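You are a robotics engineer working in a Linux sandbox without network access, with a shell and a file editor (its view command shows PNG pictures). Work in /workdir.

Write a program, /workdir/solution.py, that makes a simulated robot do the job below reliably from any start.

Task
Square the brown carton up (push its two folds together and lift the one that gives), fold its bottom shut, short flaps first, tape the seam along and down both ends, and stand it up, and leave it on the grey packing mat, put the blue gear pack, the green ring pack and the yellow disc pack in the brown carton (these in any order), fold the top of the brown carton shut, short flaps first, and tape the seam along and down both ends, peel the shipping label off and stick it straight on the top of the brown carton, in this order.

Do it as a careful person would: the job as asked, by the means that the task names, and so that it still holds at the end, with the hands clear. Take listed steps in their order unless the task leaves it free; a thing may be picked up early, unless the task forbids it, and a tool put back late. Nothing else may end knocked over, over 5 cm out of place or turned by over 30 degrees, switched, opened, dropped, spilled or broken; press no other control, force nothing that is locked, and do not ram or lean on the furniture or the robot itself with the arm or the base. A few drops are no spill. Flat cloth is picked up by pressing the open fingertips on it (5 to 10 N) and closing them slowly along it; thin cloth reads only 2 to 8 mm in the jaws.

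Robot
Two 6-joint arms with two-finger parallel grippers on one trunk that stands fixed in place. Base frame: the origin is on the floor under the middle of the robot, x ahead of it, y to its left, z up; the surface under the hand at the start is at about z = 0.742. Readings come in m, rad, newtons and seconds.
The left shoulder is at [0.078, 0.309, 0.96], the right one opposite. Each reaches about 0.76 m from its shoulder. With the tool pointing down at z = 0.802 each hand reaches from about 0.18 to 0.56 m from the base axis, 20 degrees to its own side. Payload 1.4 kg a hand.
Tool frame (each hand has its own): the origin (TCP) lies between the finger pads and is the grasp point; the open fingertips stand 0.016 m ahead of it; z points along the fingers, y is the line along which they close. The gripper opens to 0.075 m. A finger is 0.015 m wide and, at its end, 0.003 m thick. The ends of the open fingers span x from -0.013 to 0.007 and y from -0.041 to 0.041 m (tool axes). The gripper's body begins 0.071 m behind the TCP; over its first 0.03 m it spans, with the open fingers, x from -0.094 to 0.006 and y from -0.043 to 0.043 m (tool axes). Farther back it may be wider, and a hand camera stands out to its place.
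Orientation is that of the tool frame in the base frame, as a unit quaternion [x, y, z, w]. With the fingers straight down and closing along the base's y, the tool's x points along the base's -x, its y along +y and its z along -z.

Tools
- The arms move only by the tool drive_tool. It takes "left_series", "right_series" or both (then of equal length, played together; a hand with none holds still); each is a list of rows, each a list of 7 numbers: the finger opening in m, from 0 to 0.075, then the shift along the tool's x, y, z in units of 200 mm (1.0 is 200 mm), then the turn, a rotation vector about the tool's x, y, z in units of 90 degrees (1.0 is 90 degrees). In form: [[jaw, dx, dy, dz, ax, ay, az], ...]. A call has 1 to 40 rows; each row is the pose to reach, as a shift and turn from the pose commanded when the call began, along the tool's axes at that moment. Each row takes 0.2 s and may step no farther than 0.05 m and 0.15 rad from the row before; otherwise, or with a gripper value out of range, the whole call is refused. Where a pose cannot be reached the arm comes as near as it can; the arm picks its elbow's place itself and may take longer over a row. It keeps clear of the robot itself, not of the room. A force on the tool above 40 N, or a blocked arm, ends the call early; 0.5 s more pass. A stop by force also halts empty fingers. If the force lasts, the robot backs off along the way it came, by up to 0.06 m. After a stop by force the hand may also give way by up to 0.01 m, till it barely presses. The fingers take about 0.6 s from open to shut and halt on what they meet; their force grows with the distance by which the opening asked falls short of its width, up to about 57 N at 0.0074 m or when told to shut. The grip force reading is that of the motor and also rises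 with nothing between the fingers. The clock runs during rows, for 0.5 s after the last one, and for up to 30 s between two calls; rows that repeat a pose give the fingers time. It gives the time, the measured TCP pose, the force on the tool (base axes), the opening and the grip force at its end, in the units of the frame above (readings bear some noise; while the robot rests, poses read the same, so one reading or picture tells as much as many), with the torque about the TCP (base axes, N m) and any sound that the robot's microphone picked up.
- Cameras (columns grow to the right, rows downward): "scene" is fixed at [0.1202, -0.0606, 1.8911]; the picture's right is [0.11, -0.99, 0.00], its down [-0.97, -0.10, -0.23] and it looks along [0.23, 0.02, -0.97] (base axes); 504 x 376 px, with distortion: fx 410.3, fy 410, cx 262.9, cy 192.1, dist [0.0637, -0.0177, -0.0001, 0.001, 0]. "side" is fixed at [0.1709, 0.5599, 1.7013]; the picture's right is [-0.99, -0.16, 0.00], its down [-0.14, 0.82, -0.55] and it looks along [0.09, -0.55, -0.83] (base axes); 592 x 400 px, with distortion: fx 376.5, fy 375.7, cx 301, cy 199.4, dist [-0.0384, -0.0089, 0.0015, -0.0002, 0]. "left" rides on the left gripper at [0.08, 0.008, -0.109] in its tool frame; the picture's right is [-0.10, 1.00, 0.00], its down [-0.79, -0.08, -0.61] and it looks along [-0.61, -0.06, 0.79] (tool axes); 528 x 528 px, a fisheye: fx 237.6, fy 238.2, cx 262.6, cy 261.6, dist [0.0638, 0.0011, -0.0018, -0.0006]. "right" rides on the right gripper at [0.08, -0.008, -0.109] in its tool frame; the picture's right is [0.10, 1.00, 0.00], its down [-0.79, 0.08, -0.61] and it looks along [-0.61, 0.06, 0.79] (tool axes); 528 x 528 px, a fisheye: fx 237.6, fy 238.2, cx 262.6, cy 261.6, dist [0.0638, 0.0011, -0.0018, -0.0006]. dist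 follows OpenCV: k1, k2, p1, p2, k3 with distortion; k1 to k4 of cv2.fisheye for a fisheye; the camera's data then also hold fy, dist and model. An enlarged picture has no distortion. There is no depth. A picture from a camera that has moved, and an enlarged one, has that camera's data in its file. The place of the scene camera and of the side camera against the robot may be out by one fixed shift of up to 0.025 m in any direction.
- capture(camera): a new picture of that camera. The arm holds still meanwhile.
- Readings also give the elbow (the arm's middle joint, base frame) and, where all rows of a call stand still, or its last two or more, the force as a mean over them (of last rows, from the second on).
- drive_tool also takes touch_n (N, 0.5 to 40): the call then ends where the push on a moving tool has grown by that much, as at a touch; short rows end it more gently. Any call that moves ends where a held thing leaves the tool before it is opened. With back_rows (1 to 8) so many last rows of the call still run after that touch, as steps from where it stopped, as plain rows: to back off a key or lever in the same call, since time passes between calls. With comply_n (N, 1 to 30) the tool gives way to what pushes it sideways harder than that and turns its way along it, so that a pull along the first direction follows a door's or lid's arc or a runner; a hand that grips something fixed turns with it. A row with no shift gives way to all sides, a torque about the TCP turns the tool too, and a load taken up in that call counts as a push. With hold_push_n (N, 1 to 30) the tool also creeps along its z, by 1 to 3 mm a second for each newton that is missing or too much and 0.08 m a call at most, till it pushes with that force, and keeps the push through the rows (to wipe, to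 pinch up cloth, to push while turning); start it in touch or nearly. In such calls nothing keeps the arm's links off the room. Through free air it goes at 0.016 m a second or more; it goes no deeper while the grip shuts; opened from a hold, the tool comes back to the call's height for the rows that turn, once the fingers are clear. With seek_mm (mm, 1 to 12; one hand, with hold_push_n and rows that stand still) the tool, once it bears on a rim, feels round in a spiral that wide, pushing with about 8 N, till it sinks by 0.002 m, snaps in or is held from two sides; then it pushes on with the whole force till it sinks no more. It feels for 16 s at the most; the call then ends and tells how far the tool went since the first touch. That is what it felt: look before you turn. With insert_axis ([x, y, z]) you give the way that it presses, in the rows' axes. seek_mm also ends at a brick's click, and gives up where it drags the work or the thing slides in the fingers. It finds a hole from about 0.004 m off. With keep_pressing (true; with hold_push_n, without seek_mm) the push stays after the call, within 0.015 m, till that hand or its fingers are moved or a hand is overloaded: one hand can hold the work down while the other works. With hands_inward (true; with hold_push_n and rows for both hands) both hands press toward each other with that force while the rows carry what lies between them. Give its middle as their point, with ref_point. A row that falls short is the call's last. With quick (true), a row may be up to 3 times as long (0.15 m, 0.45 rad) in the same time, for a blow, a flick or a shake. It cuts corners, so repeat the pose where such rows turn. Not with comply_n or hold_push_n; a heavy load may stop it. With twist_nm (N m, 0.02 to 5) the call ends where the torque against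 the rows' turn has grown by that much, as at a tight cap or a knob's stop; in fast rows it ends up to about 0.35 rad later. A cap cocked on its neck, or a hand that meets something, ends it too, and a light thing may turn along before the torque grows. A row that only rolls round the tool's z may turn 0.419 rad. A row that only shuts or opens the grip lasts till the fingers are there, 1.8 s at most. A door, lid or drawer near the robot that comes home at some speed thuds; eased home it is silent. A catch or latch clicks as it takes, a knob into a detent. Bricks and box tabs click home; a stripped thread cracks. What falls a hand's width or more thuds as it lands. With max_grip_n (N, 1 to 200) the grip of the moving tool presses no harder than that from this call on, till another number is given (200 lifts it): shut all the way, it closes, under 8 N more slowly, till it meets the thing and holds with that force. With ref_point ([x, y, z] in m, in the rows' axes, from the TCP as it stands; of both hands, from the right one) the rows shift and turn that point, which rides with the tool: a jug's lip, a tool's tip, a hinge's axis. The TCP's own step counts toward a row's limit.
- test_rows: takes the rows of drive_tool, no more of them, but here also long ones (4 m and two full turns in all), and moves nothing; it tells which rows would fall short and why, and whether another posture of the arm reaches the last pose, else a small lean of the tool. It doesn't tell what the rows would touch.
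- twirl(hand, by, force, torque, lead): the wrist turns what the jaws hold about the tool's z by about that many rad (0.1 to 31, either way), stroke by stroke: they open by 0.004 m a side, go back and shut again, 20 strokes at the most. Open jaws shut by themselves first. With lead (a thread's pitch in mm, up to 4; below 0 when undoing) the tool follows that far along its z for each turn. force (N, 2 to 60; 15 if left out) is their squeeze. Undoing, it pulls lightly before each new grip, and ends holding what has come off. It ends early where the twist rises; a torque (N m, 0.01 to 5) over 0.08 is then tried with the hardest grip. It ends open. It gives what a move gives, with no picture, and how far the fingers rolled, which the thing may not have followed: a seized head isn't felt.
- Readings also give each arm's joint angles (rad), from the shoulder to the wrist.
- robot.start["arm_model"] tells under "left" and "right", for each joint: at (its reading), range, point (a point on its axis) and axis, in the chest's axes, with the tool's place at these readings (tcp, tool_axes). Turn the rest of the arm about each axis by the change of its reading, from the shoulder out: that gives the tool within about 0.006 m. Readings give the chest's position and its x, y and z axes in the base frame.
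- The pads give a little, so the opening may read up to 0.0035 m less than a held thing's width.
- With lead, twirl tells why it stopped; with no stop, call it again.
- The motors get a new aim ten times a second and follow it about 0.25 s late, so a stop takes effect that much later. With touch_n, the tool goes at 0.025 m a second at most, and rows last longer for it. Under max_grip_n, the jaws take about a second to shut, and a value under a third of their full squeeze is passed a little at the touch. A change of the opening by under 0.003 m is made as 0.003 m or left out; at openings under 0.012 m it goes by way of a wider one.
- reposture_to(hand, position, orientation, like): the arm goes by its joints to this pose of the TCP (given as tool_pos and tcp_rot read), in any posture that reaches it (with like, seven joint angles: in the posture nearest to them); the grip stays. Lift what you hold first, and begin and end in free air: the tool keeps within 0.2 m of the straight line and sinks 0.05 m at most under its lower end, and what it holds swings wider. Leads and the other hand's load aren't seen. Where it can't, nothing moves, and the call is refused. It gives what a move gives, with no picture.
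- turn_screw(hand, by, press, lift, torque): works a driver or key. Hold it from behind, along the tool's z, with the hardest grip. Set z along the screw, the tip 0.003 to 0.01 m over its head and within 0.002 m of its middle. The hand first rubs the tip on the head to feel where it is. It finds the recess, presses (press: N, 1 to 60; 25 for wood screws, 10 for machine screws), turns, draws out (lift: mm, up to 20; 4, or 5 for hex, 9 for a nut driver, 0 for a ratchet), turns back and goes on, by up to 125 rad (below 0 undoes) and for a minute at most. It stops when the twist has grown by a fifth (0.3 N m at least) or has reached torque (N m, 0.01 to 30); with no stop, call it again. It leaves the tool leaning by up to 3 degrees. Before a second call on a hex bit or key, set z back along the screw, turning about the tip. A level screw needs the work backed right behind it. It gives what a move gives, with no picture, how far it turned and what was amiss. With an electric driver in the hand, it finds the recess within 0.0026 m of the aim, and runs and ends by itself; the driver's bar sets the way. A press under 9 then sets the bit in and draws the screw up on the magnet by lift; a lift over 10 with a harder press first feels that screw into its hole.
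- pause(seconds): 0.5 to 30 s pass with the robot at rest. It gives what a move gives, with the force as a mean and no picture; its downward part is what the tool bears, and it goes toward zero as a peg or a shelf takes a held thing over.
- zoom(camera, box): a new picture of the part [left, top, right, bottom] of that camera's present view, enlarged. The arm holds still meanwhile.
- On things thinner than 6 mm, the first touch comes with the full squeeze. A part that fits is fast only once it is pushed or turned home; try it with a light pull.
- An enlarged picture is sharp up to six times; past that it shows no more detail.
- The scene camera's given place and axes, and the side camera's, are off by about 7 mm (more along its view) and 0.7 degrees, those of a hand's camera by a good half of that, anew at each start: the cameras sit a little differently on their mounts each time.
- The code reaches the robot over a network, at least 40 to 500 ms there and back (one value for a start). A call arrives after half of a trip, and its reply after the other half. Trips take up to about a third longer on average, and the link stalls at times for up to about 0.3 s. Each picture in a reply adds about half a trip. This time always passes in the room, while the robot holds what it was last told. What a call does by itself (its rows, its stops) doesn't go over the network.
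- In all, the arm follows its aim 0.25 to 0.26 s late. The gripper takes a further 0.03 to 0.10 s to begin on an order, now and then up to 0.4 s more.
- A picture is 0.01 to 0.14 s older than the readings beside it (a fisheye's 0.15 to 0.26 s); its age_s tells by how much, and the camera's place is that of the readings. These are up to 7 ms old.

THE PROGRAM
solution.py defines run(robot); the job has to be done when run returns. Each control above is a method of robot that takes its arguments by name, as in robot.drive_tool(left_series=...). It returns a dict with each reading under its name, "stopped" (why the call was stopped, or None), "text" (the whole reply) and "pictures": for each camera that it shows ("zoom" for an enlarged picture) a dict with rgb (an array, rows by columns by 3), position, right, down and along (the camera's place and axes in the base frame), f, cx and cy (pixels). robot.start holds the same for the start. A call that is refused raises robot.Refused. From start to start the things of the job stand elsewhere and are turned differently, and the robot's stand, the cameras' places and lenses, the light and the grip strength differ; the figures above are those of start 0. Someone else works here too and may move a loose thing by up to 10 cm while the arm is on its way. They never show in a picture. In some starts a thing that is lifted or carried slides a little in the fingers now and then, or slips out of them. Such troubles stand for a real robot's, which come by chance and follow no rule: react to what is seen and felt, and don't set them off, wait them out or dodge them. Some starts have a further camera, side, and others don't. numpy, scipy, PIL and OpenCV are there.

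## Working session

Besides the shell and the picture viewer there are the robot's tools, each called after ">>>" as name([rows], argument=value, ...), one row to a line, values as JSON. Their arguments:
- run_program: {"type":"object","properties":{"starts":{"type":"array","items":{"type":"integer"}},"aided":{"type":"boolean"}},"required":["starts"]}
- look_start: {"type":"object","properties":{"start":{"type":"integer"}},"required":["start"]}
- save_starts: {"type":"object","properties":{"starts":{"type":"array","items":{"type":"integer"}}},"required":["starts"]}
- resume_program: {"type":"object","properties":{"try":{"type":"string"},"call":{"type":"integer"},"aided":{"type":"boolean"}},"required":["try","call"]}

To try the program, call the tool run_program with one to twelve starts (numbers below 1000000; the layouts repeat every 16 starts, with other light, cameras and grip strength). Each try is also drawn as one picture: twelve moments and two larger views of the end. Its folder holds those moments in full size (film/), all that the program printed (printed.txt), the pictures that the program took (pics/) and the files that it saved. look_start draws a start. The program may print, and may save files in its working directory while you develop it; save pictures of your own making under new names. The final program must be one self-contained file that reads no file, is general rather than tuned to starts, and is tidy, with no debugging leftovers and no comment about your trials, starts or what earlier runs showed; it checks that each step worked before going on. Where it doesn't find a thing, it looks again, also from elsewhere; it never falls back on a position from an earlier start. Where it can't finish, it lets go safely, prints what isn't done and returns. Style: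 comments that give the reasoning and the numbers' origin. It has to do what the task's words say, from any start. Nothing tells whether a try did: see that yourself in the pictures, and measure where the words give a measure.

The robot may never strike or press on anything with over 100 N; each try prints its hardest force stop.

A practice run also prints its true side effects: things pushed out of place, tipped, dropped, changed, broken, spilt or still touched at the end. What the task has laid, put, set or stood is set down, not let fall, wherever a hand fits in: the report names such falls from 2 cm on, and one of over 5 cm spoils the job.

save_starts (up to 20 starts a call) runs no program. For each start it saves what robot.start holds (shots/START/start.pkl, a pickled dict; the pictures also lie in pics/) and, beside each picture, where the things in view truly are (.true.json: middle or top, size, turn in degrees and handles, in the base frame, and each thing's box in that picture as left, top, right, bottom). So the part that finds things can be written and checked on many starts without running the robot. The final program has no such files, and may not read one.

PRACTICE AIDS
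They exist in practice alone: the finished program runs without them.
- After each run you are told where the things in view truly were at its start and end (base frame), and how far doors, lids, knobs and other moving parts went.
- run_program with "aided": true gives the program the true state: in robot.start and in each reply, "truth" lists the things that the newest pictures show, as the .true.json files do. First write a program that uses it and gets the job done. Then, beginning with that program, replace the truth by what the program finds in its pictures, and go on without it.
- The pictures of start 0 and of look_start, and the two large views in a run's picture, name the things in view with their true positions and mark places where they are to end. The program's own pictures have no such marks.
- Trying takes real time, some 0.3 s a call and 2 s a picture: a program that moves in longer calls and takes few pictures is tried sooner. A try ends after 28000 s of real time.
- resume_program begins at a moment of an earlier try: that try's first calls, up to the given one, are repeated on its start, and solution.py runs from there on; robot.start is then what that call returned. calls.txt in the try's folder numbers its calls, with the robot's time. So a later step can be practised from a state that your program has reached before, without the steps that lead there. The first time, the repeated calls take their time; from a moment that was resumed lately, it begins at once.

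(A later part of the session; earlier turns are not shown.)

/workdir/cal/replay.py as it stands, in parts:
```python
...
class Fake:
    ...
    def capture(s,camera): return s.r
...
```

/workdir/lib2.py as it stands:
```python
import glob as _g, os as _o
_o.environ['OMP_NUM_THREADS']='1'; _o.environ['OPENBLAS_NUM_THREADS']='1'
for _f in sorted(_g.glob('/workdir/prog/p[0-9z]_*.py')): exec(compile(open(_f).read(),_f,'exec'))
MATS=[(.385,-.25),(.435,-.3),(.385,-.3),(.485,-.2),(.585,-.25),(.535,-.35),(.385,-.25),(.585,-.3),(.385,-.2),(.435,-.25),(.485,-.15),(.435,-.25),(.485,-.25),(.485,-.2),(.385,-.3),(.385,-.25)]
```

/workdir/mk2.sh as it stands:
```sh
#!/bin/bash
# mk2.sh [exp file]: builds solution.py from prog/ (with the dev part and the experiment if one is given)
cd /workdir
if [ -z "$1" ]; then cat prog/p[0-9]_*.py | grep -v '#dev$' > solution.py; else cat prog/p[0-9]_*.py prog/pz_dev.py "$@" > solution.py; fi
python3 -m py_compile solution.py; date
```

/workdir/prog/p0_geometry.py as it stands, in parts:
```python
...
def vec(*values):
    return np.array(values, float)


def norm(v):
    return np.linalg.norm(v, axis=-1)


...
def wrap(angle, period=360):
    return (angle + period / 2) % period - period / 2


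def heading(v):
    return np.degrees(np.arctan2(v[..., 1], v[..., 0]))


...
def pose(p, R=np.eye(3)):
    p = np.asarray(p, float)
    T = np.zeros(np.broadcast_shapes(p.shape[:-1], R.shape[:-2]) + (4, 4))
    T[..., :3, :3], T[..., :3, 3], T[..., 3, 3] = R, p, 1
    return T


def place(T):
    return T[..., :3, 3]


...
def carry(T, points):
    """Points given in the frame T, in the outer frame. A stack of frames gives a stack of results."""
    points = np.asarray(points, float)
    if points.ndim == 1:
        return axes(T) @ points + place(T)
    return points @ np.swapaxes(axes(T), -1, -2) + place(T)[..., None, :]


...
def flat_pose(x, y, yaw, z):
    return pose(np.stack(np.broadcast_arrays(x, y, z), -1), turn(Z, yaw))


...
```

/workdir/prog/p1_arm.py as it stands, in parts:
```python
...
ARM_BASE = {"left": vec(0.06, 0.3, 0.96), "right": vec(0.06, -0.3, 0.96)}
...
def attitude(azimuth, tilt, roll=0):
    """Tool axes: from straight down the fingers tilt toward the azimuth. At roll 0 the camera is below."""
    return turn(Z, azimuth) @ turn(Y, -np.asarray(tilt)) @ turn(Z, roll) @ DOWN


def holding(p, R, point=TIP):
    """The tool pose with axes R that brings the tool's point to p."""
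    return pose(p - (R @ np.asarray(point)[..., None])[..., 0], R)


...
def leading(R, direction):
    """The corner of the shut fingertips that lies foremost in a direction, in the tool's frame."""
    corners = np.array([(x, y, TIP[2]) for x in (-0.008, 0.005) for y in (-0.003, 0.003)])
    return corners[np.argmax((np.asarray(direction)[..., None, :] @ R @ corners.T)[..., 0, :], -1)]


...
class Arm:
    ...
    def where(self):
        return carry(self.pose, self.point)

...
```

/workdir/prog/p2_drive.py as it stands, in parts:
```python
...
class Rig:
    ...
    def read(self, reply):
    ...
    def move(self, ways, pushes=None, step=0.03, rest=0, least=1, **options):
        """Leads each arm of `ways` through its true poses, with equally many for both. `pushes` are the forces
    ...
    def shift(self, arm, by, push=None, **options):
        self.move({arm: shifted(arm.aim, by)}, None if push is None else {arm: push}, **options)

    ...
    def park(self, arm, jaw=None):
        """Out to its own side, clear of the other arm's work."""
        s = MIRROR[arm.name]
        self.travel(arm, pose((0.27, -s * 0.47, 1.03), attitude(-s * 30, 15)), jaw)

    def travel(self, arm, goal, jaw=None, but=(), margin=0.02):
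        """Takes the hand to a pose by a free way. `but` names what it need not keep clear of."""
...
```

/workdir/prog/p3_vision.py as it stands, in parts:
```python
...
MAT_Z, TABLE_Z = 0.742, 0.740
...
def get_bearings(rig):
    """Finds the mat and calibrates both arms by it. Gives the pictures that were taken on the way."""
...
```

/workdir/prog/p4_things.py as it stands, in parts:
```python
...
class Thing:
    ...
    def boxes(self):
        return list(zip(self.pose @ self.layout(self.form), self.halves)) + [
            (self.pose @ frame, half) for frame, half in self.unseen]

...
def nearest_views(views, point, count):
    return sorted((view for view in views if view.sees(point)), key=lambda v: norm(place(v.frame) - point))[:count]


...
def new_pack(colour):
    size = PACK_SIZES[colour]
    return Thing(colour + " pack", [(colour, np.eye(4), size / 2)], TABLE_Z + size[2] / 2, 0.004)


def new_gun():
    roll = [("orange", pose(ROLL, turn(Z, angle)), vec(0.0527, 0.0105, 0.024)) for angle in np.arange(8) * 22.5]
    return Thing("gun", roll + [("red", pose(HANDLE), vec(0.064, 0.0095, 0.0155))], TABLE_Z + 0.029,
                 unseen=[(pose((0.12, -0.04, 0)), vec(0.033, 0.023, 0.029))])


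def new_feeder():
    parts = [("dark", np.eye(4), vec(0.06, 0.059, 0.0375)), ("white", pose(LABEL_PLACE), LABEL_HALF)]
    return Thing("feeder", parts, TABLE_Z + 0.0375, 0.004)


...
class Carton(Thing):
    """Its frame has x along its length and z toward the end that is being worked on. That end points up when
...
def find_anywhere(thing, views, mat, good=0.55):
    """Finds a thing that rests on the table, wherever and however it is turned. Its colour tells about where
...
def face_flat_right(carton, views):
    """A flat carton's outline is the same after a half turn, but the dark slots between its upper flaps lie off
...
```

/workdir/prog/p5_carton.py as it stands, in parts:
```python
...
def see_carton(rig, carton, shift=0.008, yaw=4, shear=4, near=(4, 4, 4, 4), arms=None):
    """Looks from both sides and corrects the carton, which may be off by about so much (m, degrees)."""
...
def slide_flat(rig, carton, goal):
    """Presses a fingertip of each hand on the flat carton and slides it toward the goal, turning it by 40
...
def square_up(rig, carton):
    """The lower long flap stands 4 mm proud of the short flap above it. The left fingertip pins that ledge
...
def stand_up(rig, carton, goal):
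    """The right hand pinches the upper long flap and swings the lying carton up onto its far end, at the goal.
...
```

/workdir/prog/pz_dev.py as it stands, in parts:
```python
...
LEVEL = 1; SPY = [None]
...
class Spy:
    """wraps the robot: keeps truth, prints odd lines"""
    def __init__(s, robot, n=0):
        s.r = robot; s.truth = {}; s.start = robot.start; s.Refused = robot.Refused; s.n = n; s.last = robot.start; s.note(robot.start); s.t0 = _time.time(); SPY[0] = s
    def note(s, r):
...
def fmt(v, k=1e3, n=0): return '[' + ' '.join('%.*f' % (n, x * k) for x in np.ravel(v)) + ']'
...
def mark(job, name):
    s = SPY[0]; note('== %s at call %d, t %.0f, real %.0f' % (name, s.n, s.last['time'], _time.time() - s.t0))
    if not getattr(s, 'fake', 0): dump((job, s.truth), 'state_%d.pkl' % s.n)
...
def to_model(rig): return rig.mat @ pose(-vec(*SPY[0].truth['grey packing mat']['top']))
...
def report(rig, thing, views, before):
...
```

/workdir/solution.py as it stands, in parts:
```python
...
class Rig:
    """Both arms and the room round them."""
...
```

```bash
cd /workdir; cat cal/replay.py
```

```text
exec(open('/workdir/lib2.py').read())
import sys,time
class Fake:
    class Refused(Exception): pass
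    def __init__(s): s.start=dict(left_tool_pos=[.27,.45,.97],right_tool_pos=[.22,-.52,.97],**{h+k:v for h in('left','right') for k,v in(('_tcp_rot',[0,1,0,0]),('_finger_gap',.075),('_ft_force',[0,0,0]))}); s.r0=dict(s.start)
    def set(s,e):
        h=e['h']; s.r=dict(s.r0,pictures={h:e['pic']}); s.r[h+'_tool_pos']=place(e['T']); s.r[h+'_tcp_rot']=Rotation.from_matrix(axes(e['T'])).as_quat(); s.r[h+'_finger_gap']=e['gap']
    def capture(s,camera): return s.r
def overlay(v,pts=(),sc=.6):
    o=np.ascontiguousarray(v.lens['rgb'][...,::-1]).copy(); o[v.shown==0]=o[v.shown==0]//2+np.uint8([60,0,60])
    for P,c in pts:
        for p in v.project(P): cv2.circle(o,(int(round(p[0])),int(round(p[1]))),1,c,-1)
    return cv2.resize(o,None,fx=sc,fy=sc,interpolation=cv2.INTER_AREA)
def sheet(ims,cols,f='/workdir/tmp/a.png'):
    ims=ims+[0*ims[0]]*(-len(ims)%cols); cv2.imwrite(f,np.vstack([np.hstack(ims[i:i+cols]) for i in range(0,len(ims),cols)]))
def load_run(f):
    d=pickle.load(open(f,'rb')); vs=[unpack_view(v) for v in d['views']]
    W=d['mat']@pose(-vec(*d['truth']['grey packing mat']['top']))   # truth -> model world
    return vs,d['truth'],W,d['mat']
RUNS=sorted(glob.glob('/workdir/runs/06[01]_start*/views.pkl'))
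def tpose(t,W,k='centre'): return W@pose(vec(*t[k]),turn(Z,t['yaw']))
def crop(v,c,size,pts=(),px=360):
    """pinhole-like enlargement round the point c"""
    d=unit(c-place(v.frame)); r=unit(np.cross(d,Z)+1e-6); dn=np.cross(d,r); g=(np.arange(px)/px-.5)*size
    P=c+g[None,:,None]*r+g[:,None,None]*dn; uv=v.project(P).astype(np.float32)
    o=cv2.remap(np.ascontiguousarray(v.lens['rgb'][...,::-1]),uv,None,cv2.INTER_CUBIC); m=v.sample(v.shown,uv)==0; o[m]=o[m]//2+np.uint8([40,0,40])
    e=place(v.frame); D=norm(c-e)
    for Q,col in pts:
        if len(Q)==0: continue
        w=Q-e; w=w*(D/(w@d))[:,None]
        for a,b in zip((w@r/size+.5)*px,(w@dn/size+.5)*px):
            if abs(a)<5000 and abs(b)<5000: cv2.circle(o,(int(round(a)),int(round(b))),1,col,-1)
    return o
def best_views(vs,c,n): return sorted([v for v in vs if v.sees(c[None])[0]],key=lambda v:norm(place(v.frame)-c))[:n]
def outl(t,v):
    F=t.frames(np.r_[np.zeros(6),t.form]); part,local,*_=t.outline(v,F); return np.einsum("nij,nj->ni",axes(F)[part],local)+place(F)[part]
```

```bash
cd /workdir && cat > exp/f2.py <<'EOF'

def run(robot):
    global LEVEL; LEVEL=2
    spy=Spy(robot); rig=Rig(spy); views=get_bearings(rig)
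    carton=Carton(); things=[carton,new_gun(),new_feeder()]+[new_pack(c) for c in PACK_SIZES]
    for t in things: print(t.name,'%.2f'%find_anywhere(t,views,rig.mat),end='; ')
    face_flat_right(carton,nearest_views(views,place(carton.pose),6)); rig.things=things; del rig.boxes['unseen']
    report(rig,carton,[],(carton.pose,0)); mark(rig,'found')
    m=place(rig.mat); y=np.clip(-.12,m[1]-.09,m[1]+.09); goal=flat_pose(max(.42,m[0]-.14),y,-85,MAT_Z)
    g=flat_pose(np.clip(.49,m[0]-.06,m[0]+.07),y,-95,MAT_Z)@pose(X*.075)
    print('slide goal',fmt(place(g)))
    for k in range(5):
        if norm(place(g)-place(carton.foot))<.02 and abs(wrap(carton.yaw+95))<7: break
        slide_flat(rig,carton,g); see_carton(rig,carton,.02,8,.5,(1,)*4)
    mark(rig,'slid'); square_up(rig,carton); see_carton(rig,carton,shear=8); mark(rig,'squared')
    print('stand goal',fmt(place(goal)))
    stand_up(rig,carton,goal); see_carton(rig,carton,.015); mark(rig,'stood')
EOF
./mk2.sh exp/f2.py
```

```text
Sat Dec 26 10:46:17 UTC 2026
```

>>> run_program(starts=[19,22,21], aided=true)

```text
start 19: the program crashed; ended at 143 s after 62 calls; force stops 0; side effects: none; picture: runs/062_start19/film.png
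truly, at the start (base frame, m): brown carton middle [0.476, -0.088, 0.744], turned -76.0 degrees; grey packing mat top [0.485, -0.2, 0.742], turned -90.0 degrees; blue gear pack middle [0.498, 0.085, 0.754], turned -175.0 degrees; brown carton inside top [0.432, -0.099, 0.82], turned -76.0 degrees; green ring pack middle [0.328, 0.078, 0.755], turned 153.0 degrees; yellow disc pack middle [0.386, 0.29, 0.754], turned -104.0 degrees; shipping label middle [0.665, 0.059, 0.815], turned -75.0 degrees; brown carton left bottom flap middle [0.385, -0.074, 0.75], turned to 0.0 degrees (shut 90.0, open 0.0); brown carton front bottom flap middle [0.389, -0.109, 0.744], turned to 0.0 degrees (shut 90.0, open 0.0); brown carton left wall middle [0.467, -0.054, 0.75], turned to 2.0 degrees (shut 90.0, open 0.0); brown carton back bottom flap middle [0.425, -0.255, 0.753], turned to 0.0 degrees (shut 90.0, open 0.0); brown carton right bottom flap middle [0.437, -0.288, 0.746], turned to -0.0 degrees (shut 90.0, open 0.0); brown carton back wall middle [0.511, -0.234, 0.753], turned to 178.0 degrees (shut 90.0, open 0.0); brown carton left top flap middle [0.55, -0.034, 0.75], turned to 0.0 degrees (shut 90.0, open 0.0); brown carton front top flap middle [0.562, -0.067, 0.744], turned to 0.0 degrees (shut 90.0, open 0.0); brown carton right wall middle [0.519, -0.268, 0.746], turned to 2.0 degrees (shut 90.0, open 0.0)
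truly, at the end (base frame, m): brown carton middle [0.516, -0.104, 0.744], turned -93.0 degrees; grey packing mat top [0.485, -0.2, 0.742], turned -90.0 degrees; blue gear pack middle [0.498, 0.085, 0.754], turned -175.0 degrees; brown carton inside top [0.471, -0.101, 0.82], turned -93.0 degrees; green ring pack middle [0.328, 0.078, 0.755], turned 153.0 degrees; yellow disc pack middle [0.386, 0.29, 0.754], turned -104.0 degrees; shipping label middle [0.665, 0.059, 0.815], turned -75.0 degrees; brown carton back bottom flap middle [0.426, -0.115, 0.896], turned to 0.3 degrees (shut 90.0, open 0.0); brown carton back wall middle [0.515, -0.12, 0.897], turned to 96.2 degrees (shut 90.0, open 0.0); brown carton right bottom flap middle [0.424, -0.219, 0.82], turned to 0.1 degrees (shut 90.0, open 0.0); brown carton left bottom flap middle [0.437, 0.004, 0.82], turned to 0.1 degrees (shut 90.0, open 0.0); brown carton front bottom flap middle [0.427, -0.099, 0.744], turned to 0.4 degrees (shut 90.0, open 0.0); brown carton right wall middle [0.509, -0.224, 0.82], turned to 83.8 degrees (shut 90.0, open 0.0); brown carton left wall middle [0.522, 0.0, 0.82], turned to 83.8 degrees (shut 90.0, open 0.0); brown carton back top flap middle [0.604, -0.125, 0.897], turned to 0.0 degrees (shut 90.0, open 0.0); brown carton right top flap middle [0.594, -0.228, 0.82], turned to 0.0 degrees (shut 90.0, open 0.0)
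truly, parts that move: brown carton left bottom flap turns from 90 (shut) to 0 (open) degrees: 0 at the start, 0 to 0.1 on the way, 0.1 at the end; brown carton front bottom flap turns from 90 (shut) to 0 (open) degrees: 0 at the start, -0.1 to 0.5 on the way, 0.4 at the end; brown carton left wall turns from 90 (shut) to 0 (open) degrees: 2 at the start, 2 to 89.4 on the way, 83.8 at the end; brown carton back bottom flap turns from 90 (shut) to 0 (open) degrees: 0 at the start, 0 to 0.3 on the way, 0.3 at the end; brown carton right bottom flap turns from 90 (shut) to 0 (open) degrees: -0 at the start, -0 to 0.1 on the way, 0.1 at the end; brown carton back wall turns from 90 (shut) to 0 (open) degrees: 178 at the start, 45 to 178 on the way, 96.2 at the end; brown carton left top flap turns from 90 (shut) to 0 (open) degrees: 0 at the start, 0 to 1.4 on the way, 1.4 at the end; brown carton front top flap turns from 90 (shut) to 0 (open) degrees: 0 at the start, 0 to 0.1 on the way, 0.1 at the end
carton 0.89; gun 0.60; feeder 0.60; blue pack 0.83; green pack 0.87; yellow pack 0.39;    slots [0.35 0.01]
== found at call 28, t 58, real 79
slide goal [483 -195 742]
   choose left slide the carton free 1.00 cost 0.00 of 60
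   choose right slide the carton free 1.00 cost 0.00 of 60
== slid at call 38, t 80, real 106
   choose left pin the carton free 1.00 cost 0.00 of 60
   choose right lift the fold free 1.00 cost 0.09 of 180
   lifter -1 [-31 118 45]
== squared at call 56, t 125, real 171
stand goal [420 -120 742]
   choose right stand the carton up free 0.78 cost 0.20 of 60
Traceback (most recent call last):
  File "solution.py", line 1435, in run
    stand_up(rig,carton,goal); see_carton(rig,carton,.015); mark(rig,'stood')
    ~~~~~~~~^^^^^^^^^^^^^^^^^
  File "solution.py", line 1353, in stand_up
    raise Mishap("the flap wasn't caught")
<run_path>.Mishap: the flap wasn't caught

start 22: the program crashed; ended at 102 s after 52 calls; force stops 1, the hardest at 41 N; side effects: pk carton left bottom is still touched; pk carton back top is still touched; picture: runs/062_start22/film.png
truly, at the start (base frame, m): grey packing mat top [0.385, -0.25, 0.742], turned -90.0 degrees; blue gear pack middle [0.365, 0.194, 0.754], turned -23.0 degrees; brown carton inside top [0.38, -0.178, 0.82], turned -172.0 degrees; green ring pack middle [0.233, 0.035, 0.755], turned -68.0 degrees; yellow disc pack middle [0.452, 0.069, 0.754], turned 3.0 degrees; shipping label middle [0.55, 0.064, 0.815], turned -101.0 degrees; brown carton left wall middle [0.42, -0.217, 0.75], turned to 2.0 degrees (shut 90.0, open 0.0); brown carton left bottom flap middle [0.409, -0.133, 0.75], turned to 0.0 degrees (shut 90.0, open 0.0); brown carton left top flap middle [0.432, -0.302, 0.75], turned to 0.0 degrees (shut 90.0, open 0.0); brown carton front bottom flap middle [0.374, -0.134, 0.744], turned to 0.0 degrees (shut 90.0, open 0.0); brown carton front top flap middle [0.397, -0.31, 0.744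], turned to 0.0 degrees (shut 90.0, open 0.0); brown carton back wall middle [0.237, -0.242, 0.753], turned to 178.0 degrees (shut 90.0, open 0.0); brown carton back bottom flap middle [0.225, -0.154, 0.753], turned to 0.0 degrees (shut 90.0, open 0.0); brown carton back top flap middle [0.249, -0.33, 0.753], turned to 0.0 degrees (shut 90.0, open 0.0); brown carton right bottom flap middle [0.191, -0.163, 0.746], turned to -0.0 degrees (shut 90.0, open 0.0); leaflet middle [0.707, -0.406, 0.873], turned -94.0 degrees
truly, at the end (base frame, m): grey packing mat top [0.385, -0.25, 0.742], turned -90.0 degrees; blue gear pack middle [0.365, 0.194, 0.754], turned -23.0 degrees; brown carton inside top [0.451, -0.168, 0.824], turned -154.0 degrees; green ring pack middle [0.233, 0.035, 0.755], turned -68.0 degrees; yellow disc pack middle [0.452, 0.069, 0.754], turned 3.0 degrees; shipping label middle [0.55, 0.064, 0.815], turned -101.0 degrees; brown carton back top flap middle [0.378, -0.353, 0.751], turned to 0.4 degrees (shut 90.0, open 0.0); brown carton front bottom flap middle [0.434, -0.128, 0.747], turned to -0.1 degrees (shut 90.0, open 0.0); brown carton left bottom flap middle [0.467, -0.116, 0.754], turned to 0.5 degrees (shut 90.0, open 0.0); brown carton back wall middle [0.339, -0.274, 0.752], turned to 178.0 degrees (shut 90.0, open 0.0); brown carton left wall middle [0.505, -0.192, 0.755], turned to 2.0 degrees (shut 90.0, open 0.0); brown carton back bottom flap middle [0.299, -0.194, 0.752], turned to 0.0 degrees (shut 90.0, open 0.0); brown carton front top flap middle [0.513, -0.287, 0.747], turned to 0.2 degrees (shut 90.0, open 0.0); brown carton left top flap middle [0.542, -0.268, 0.755], turned to 0.0 degrees (shut 90.0, open 0.0); red tape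 gun middle [0.369, -0.591, 0.769], turned 10.0 degrees; label feeder middle [0.609, 0.052, 0.777], turned -101.0 degrees
truly, parts that move: brown carton left wall turns from 90 (shut) to 0 (open) degrees: 2 at the start, 2 to 2 on the way, 2 at the end; brown carton left bottom flap turns from 90 (shut) to 0 (open) degrees: 0 at the start, 0 to 0.5 on the way, 0.5 at the end; brown carton left top flap turns from 90 (shut) to 0 (open) degrees: 0 at the start, 0 to 0 on the way, 0 at the end; brown carton front bottom flap turns from 90 (shut) to 0 (open) degrees: 0 at the start, -0.2 to 0.1 on the way, -0.1 at the end; brown carton front top flap turns from 90 (shut) to 0 (open) degrees: 0 at the start, 0 to 0.2 on the way, 0.2 at the end; brown carton back wall turns from 90 (shut) to 0 (open) degrees: 178 at the start, 178 to 178 on the way, 178 at the end; brown carton back bottom flap turns from 90 (shut) to 0 (open) degrees: 0 at the start, 0 to 0 on the way, 0 at the end; brown carton back top flap turns from 90 (shut) to 0 (open) degrees: 0 at the start, 0 to 0.6 on the way, 0.4 at the end
carton 0.97; gun 0.57; feeder 0.62; blue pack 0.66; green pack 0.83; yellow pack 0.61;    slots [0.79 0.02]
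== found at call 27, t 41, real 66
slide goal [447 -233 742]
   choose left slide the carton free 1.00 cost 0.00 of 60
   choose right slide the carton free 0.99 cost 0.07 of 240
   choose left slide the carton free 1.00 cost 0.00 of 60
   choose right slide the carton free 0.56 cost 0.33 of 358
   choose left slide the carton free 1.00 cost 0.00 of 60
   choose right slide the carton free 1.00 cost 0.00 of 60
   >> 52 ['stopped in row 8 (right hand): the force on the tool passed its limit at 41 N (the readings are from after the stop); the commanded pose is now the me']
Traceback (most recent call last):
  File "solution.py", line 1432, in run
    slide_flat(rig,carton,g); see_carton(rig,carton,.02,8,.5,(1,)*4)
    ~~~~~~~~~~^^^^^^^^^^^^^^
  File "solution.py", line 1268, in slide_flat
    rig.move({arm: way[1:] for arm, way in ways.items()}, pulls, step=0.01, rest=1)
    ~~~~~~~~^^^^^^^^^^^^^^^^^^^^^^^^^^^^^^^^^^^^^^^^^^^^^^^^^^^^^^^^^^^^^^^^^^^^^^^
  File "solution.py", line 475, in move
    self.send(commands, rest, options)
    ~~~~~~~~~^^^^^^^^^^^^^^^^^^^^^^^^^
  File "solution.py", line 500, in send
    raise Mishap(f"a move was cut short ({reply['stopped'] or 'out of reach'})")
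<run_path>.Mishap: a move was cut short (stopped in row 8 (right hand): the force on the tool passed its limit at 41 N (the readings are from after the stop); the commanded pose is now the measured one)

start 21: the program crashed; ended at 209 s after 103 calls; force stops 0; side effects: none; picture: runs/062_start21/film.png
truly, at the start (base frame, m): brown carton middle [0.535, -0.275, 0.744], turned -90.0 degrees; grey packing mat top [0.535, -0.35, 0.742], turned -90.0 degrees; blue gear pack middle [0.576, -0.059, 0.754], turned 70.0 degrees; brown carton inside top [0.49, -0.275, 0.82], turned -90.0 degrees; green ring pack middle [0.374, -0.03, 0.755], turned 34.0 degrees; yellow disc pack middle [0.514, 0.106, 0.754], turned 22.0 degrees; shipping label middle [0.631, -0.04, 0.815], turned -90.0 degrees; brown carton front bottom flap middle [0.446, -0.275, 0.744], turned to 0.0 degrees (shut 90.0, open 0.0); brown carton left bottom flap middle [0.45, -0.24, 0.75], turned to 0.0 degrees (shut 90.0, open 0.0); brown carton back bottom flap middle [0.446, -0.425, 0.753], turned to 0.0 degrees (shut 90.0, open 0.0); brown carton right bottom flap middle [0.45, -0.46, 0.746], turned to -0.0 degrees (shut 90.0, open 0.0); brown carton left wall middle [0.535, -0.24, 0.75], turned to 2.0 degrees (shut 90.0, open 0.0); brown carton back wall middle [0.535, -0.425, 0.753], turned to 178.0 degrees (shut 90.0, open 0.0); brown carton right wall middle [0.535, -0.46, 0.746], turned to 2.0 degrees (shut 90.0, open 0.0); brown carton left top flap middle [0.62, -0.24, 0.75], turned to 0.0 degrees (shut 90.0, open 0.0); brown carton front top flap middle [0.624, -0.275, 0.744], turned to 0.0 degrees (shut 90.0, open 0.0)
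truly, at the end (base frame, m): brown carton middle [0.5, -0.267, 0.744], turned -90.0 degrees; grey packing mat top [0.535, -0.35, 0.742], turned -90.0 degrees; blue gear pack middle [0.576, -0.059, 0.754], turned 70.0 degrees; brown carton inside top [0.456, -0.267, 0.821], turned -90.0 degrees; green ring pack middle [0.374, -0.03, 0.755], turned 34.0 degrees; yellow disc pack middle [0.514, 0.106, 0.754], turned 22.0 degrees; shipping label middle [0.631, -0.04, 0.815], turned -90.0 degrees; brown carton back bottom flap middle [0.412, -0.417, 0.753], turned to 0.0 degrees (shut 90.0, open 0.0); brown carton right bottom flap middle [0.416, -0.452, 0.746], turned to 0.0 degrees (shut 90.0, open 0.0); brown carton back wall middle [0.501, -0.417, 0.753], turned to 178.0 degrees (shut 90.0, open 0.0); brown carton right wall middle [0.501, -0.452, 0.746], turned to 2.0 degrees (shut 90.0, open 0.0); brown carton front bottom flap middle [0.411, -0.267, 0.744], turned to -0.1 degrees (shut 90.0, open 0.0); brown carton left bottom flap middle [0.415, -0.232, 0.75], turned to 0.5 degrees (shut 90.0, open 0.0); brown carton back top flap middle [0.59, -0.416, 0.753], turned to 0.1 degrees (shut 90.0, open 0.0); brown carton right top flap middle [0.586, -0.451, 0.746], turned to 0.0 degrees (shut 90.0, open 0.0); brown carton left wall middle [0.5, -0.232, 0.75], turned to 2.0 degrees (shut 90.0, open 0.0)
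truly, parts that move: brown carton front bottom flap turns from 90 (shut) to 0 (open) degrees: 0 at the start, -0.2 to 0.1 on the way, -0.1 at the end; brown carton left bottom flap turns from 90 (shut) to 0 (open) degrees: 0 at the start, 0 to 0.7 on the way, 0.5 at the end; brown carton back bottom flap turns from 90 (shut) to 0 (open) degrees: 0 at the start, 0 to 0 on the way, 0 at the end; brown carton right bottom flap turns from 90 (shut) to 0 (open) degrees: -0 at the start, -0 to -0 on the way, 0 at the end; brown carton left wall turns from 90 (shut) to 0 (open) degrees: 2 at the start, 2 to 2 on the way, 2 at the end; brown carton back wall turns from 90 (shut) to 0 (open) degrees: 178 at the start, 178 to 178 on the way, 178 at the end; brown carton right wall turns from 90 (shut) to 0 (open) degrees: 2 at the start, 2 to 2 on the way, 2 at the end; brown carton left top flap turns from 90 (shut) to 0 (open) degrees: 0 at the start, 0 to 0.1 on the way, 0.1 at the end
carton 0.92; gun 0.68; feeder 0.70; blue pack 0.97; green pack 0.99; yellow pack 0.65;    slots [0.52 0.01]
== found at call 27, t 46, real 71
slide goal [483 -336 742]
   choose right slide the carton free 1.00 cost 0.00 of 60
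   choose left slide the carton free 0.76 cost 0.27 of 60
   choose right slide the carton free 1.00 cost 0.00 of 60
   choose left slide the carton free 0.66 cost 0.19 of 60
   choose right slide the carton free 1.00 cost 0.00 of 60
   choose left slide the carton free 0.93 cost 0.22 of 60
   choose right slide the carton free 1.00 cost 0.00 of 60
   choose left slide the carton free 0.94 cost 0.21 of 60
   choose right slide the carton free 1.00 cost 0.00 of 60
== slid at call 77, t 141, real 188
   choose left pin the carton free 1.00 cost 0.02 of 60
   choose right lift the fold free 1.00 cost 0.00 of 60
   lifter -1 [-24 132 45]
== squared at call 97, t 190, real 247
stand goal [420 -261 742]
   choose right stand the carton up free 0.66 cost 0.38 of 60
Traceback (most recent call last):
  File "solution.py", line 1435, in run
    stand_up(rig,carton,goal); see_carton(rig,carton,.015); mark(rig,'stood')
    ~~~~~~~~^^^^^^^^^^^^^^^^^
  File "solution.py", line 1353, in stand_up
    raise Mishap("the flap wasn't caught")
<run_path>.Mishap: the flap wasn't caught
```

```bash
cd /workdir && sed -i 's/s.r = robot; s.truth = {};/s.r = robot; s.fake = 0; s.truth = {};/' prog/pz_dev.py && tail -8 runs/062_start19/calls.txt | cut -c1-300; ls runs/062_start19 runs/062_start19/film
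```

```text
55 125.1 s drive_tool
56 125.4 s capture
57 130.2 s drive_tool
58 135.5 s drive_tool
59 137.8 s drive_tool
60 139.6 s drive_tool
61 141.3 s drive_tool
62 142.7 s drive_tool
runs/062_start19:
calls.txt
film
film.png
pics
printed.txt
solution.py

runs/062_start19/film:
00_0s.png
01_12s.png
02_25s.png
03_39s.png
04_52s.png
05_64s.png
06_70s.png
07_83s.png
08_95s.png
09_113s.png
10_130s.png
11_143s.png
```

View /workdir/runs/062_start21/film.png

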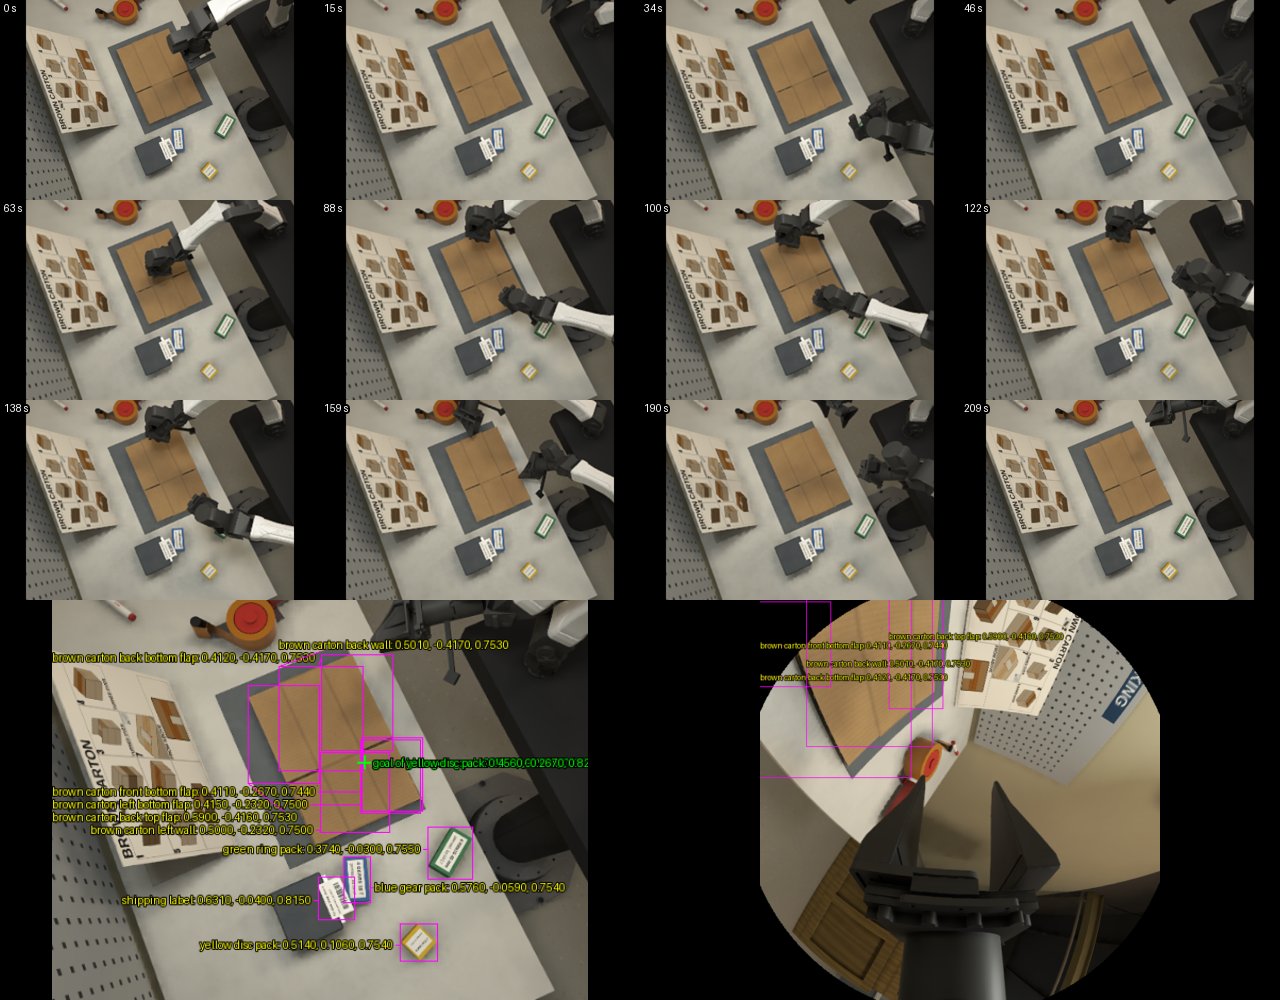

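```bash
cd /workdir && cat > exp/f3.py <<'EOF'

def ctruth(rig):
    rig.read(rig.robot.capture(camera='scene')); t=SPY[0].truth['brown carton inside']; return carry(to_model(rig),vec(*t['top'])),t['yaw']
def run(robot):
    global LEVEL; LEVEL=1
    spy=Spy(robot); rig=Rig(spy); views=get_bearings(rig)
    carton=Carton(); things=[carton,new_gun(),new_feeder()]+[new_pack(c) for c in PACK_SIZES]
    for t in things: find_anywhere(t,views,rig.mat)
    face_flat_right(carton,nearest_views(views,place(carton.pose),6)); rig.things=things; del rig.boxes['unseen']
    mark(rig,'found')
    arm=rig.right; rig.park(rig.left)
    p=place(carton.foot)+Z*.008
    for tilt,N in ((20,4),(20,8)):
        R=attitude(heading(p-ARM_BASE['right']),tilt); arm.point=leading(R,-Z)
        rig.travel(arm,holding(p+Z*.04,R,arm.point),0); rig.move({arm:holding(p,R,arm.point)},step=.015); rig.move({arm:arm.aim},{arm:-N*Z},least=3,rest=2)
        for d in (X,Y,-X,-Y):
            w0=arm.where(); c0=ctruth(rig)[0]; o=[]
            for k in range(3):
                rig.shift(arm,d*.015,push=-N*Z+d*N*.6,step=.008,rest=2); o.append(fmt(arm.where()-carry(arm.aim,arm.point))+fmt(arm.force,1))
            print(tilt,N,d,*o,'tip',fmt(arm.where()-w0),'carton',fmt(ctruth(rig)[0]-c0))
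            rig.move({arm:holding(np.r_[arm.where()[:2],p[2]],R,arm.point)},{arm:-N*Z},least=2,rest=1)
        rig.shift(arm,Z*.04,push=0*Z)
EOF
./mk2.sh exp/f3.py
```

```text
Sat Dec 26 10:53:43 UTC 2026
```

>>> run_program(starts=[22], aided=true)

```text
start 22: the program crashed; ended at 69 s after 45 calls; force stops 0; side effects: pk carton back is still touched; picture: runs/063_start22/film.png
truly, at the start (base frame, m): grey packing mat top [0.385, -0.25, 0.742], turned -90.0 degrees; blue gear pack middle [0.365, 0.194, 0.754], turned -23.0 degrees; brown carton inside top [0.38, -0.178, 0.82], turned -172.0 degrees; green ring pack middle [0.233, 0.035, 0.755], turned -68.0 degrees; yellow disc pack middle [0.452, 0.069, 0.754], turned 3.0 degrees; shipping label middle [0.55, 0.064, 0.815], turned -101.0 degrees; brown carton left wall middle [0.42, -0.217, 0.75], turned to 2.0 degrees (shut 90.0, open 0.0); brown carton left bottom flap middle [0.409, -0.133, 0.75], turned to 0.0 degrees (shut 90.0, open 0.0); brown carton left top flap middle [0.432, -0.302, 0.75], turned to 0.0 degrees (shut 90.0, open 0.0); brown carton front bottom flap middle [0.374, -0.134, 0.744], turned to 0.0 degrees (shut 90.0, open 0.0); brown carton front top flap middle [0.397, -0.31, 0.744], turned to 0.0 degrees (shut 90.0, open 0.0); brown carton back wall middle [0.237, -0.242, 0.753], turned to 178.0 degrees (shut 90.0, open 0.0); brown carton back bottom flap middle [0.225, -0.154, 0.753], turned to 0.0 degrees (shut 90.0, open 0.0); brown carton back top flap middle [0.249, -0.33, 0.753], turned to 0.0 degrees (shut 90.0, open 0.0); brown carton right bottom flap middle [0.191, -0.163, 0.746], turned to -0.0 degrees (shut 90.0, open 0.0); leaflet middle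 [0.707, -0.406, 0.873], turned -94.0 degrees
truly, at the end (base frame, m): grey packing mat top [0.385, -0.25, 0.742], turned -90.0 degrees; blue gear pack middle [0.365, 0.194, 0.754], turned -23.0 degrees; brown carton inside top [0.38, -0.178, 0.82], turned -172.0 degrees; green ring pack middle [0.233, 0.035, 0.755], turned -68.0 degrees; yellow disc pack middle [0.452, 0.069, 0.754], turned 3.0 degrees; shipping label middle [0.55, 0.064, 0.815], turned -101.0 degrees; brown carton back wall middle [0.237, -0.242, 0.753], turned to 178.0 degrees (shut 90.0, open 0.0); brown carton back bottom flap middle [0.226, -0.154, 0.753], turned to 0.0 degrees (shut 90.0, open 0.0); brown carton front bottom flap middle [0.374, -0.134, 0.744], turned to 0.1 degrees (shut 90.0, open 0.0); brown carton left wall middle [0.421, -0.217, 0.75], turned to 2.0 degrees (shut 90.0, open 0.0); brown carton back top flap middle [0.249, -0.33, 0.753], turned to 0.0 degrees (shut 90.0, open 0.0); brown carton right bottom flap middle [0.191, -0.162, 0.746], turned to -0.0 degrees (shut 90.0, open 0.0); brown carton front top flap middle [0.398, -0.31, 0.744], turned to 0.1 degrees (shut 90.0, open 0.0); brown carton left bottom flap middle [0.41, -0.133, 0.75], turned to 0.0 degrees (shut 90.0, open 0.0); brown carton left top flap middle [0.432, -0.301, 0.75], turned to 0.0 degrees (shut 90.0, open 0.0); red tape gun middle [0.369, -0.591, 0.769], turned 10.0 degrees
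truly, parts that move: brown carton left wall turns from 90 (shut) to 0 (open) degrees: 2 at the start, 2 to 2 on the way, 2 at the end; brown carton left bottom flap turns from 90 (shut) to 0 (open) degrees: 0 at the start, 0 to 0 on the way, 0 at the end; brown carton left top flap turns from 90 (shut) to 0 (open) degrees: 0 at the start, 0 to 0 on the way, 0 at the end; brown carton front bottom flap turns from 90 (shut) to 0 (open) degrees: 0 at the start, 0 to 0.1 on the way, 0.1 at the end; brown carton front top flap turns from 90 (shut) to 0 (open) degrees: 0 at the start, 0 to 0.1 on the way, 0.1 at the end; brown carton back wall turns from 90 (shut) to 0 (open) degrees: 178 at the start, 178 to 178 on the way, 178 at the end; brown carton back bottom flap turns from 90 (shut) to 0 (open) degrees: 0 at the start, 0 to 0 on the way, 0 at the end; brown carton back top flap turns from 90 (shut) to 0 (open) degrees: 0 at the start, 0 to 0 on the way, 0 at the end
== found at call 27, t 41, real 62
20 4 [1. 0. 0.] [-21 -0 5][-11 -0 24] [-35 -0 5][-11 0 25] [-49 -1 5][-12 -0 25] tip [1 -1 -1] carton [0 0 0]
20 4 [0. 1. 0.] [-1 -12 6][-5 -7 16] [-2 -27 6][-4 -9 18] [-1 -36 6][-3 -9 16] tip [0 7 1] carton [0 0 0]
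   >> 45 ["right hand out of reach, approached as far as the arm can: row 1 (row 1: the arm would meet the robot's body; short by 0.015 m and 0.035 rad)"]
Traceback (most recent call last):
  File "solution.py", line 1437, in run
    rig.shift(arm,d*.015,push=-N*Z+d*N*.6,step=.008,rest=2); o.append(fmt(arm.where()-carry(arm.aim,arm.point))+fmt(arm.force,1))
    ~~~~~~~~~^^^^^^^^^^^^^^^^^^^^^^^^^^^^^^^^^^^^^^^^^^^^^^
  File "solution.py", line 503, in shift
    self.move({arm: shifted(arm.aim, by)}, None if push is None else {arm: push}, **options)
    ~~~~~~~~~^^^^^^^^^^^^^^^^^^^^^^^^^^^^^^^^^^^^^^^^^^^^^^^^^^^^^^^^^^^^^^^^^^^^^^^^^^^^^^^
  File "solution.py", line 475, in move
    self.send(commands, rest, options)
    ~~~~~~~~~^^^^^^^^^^^^^^^^^^^^^^^^^
  File "solution.py", line 500, in send
    raise Mishap(f"a move was cut short ({reply['stopped'] or 'out of reach'})")
<run_path>.Mishap: a move was cut short (out of reach)
```

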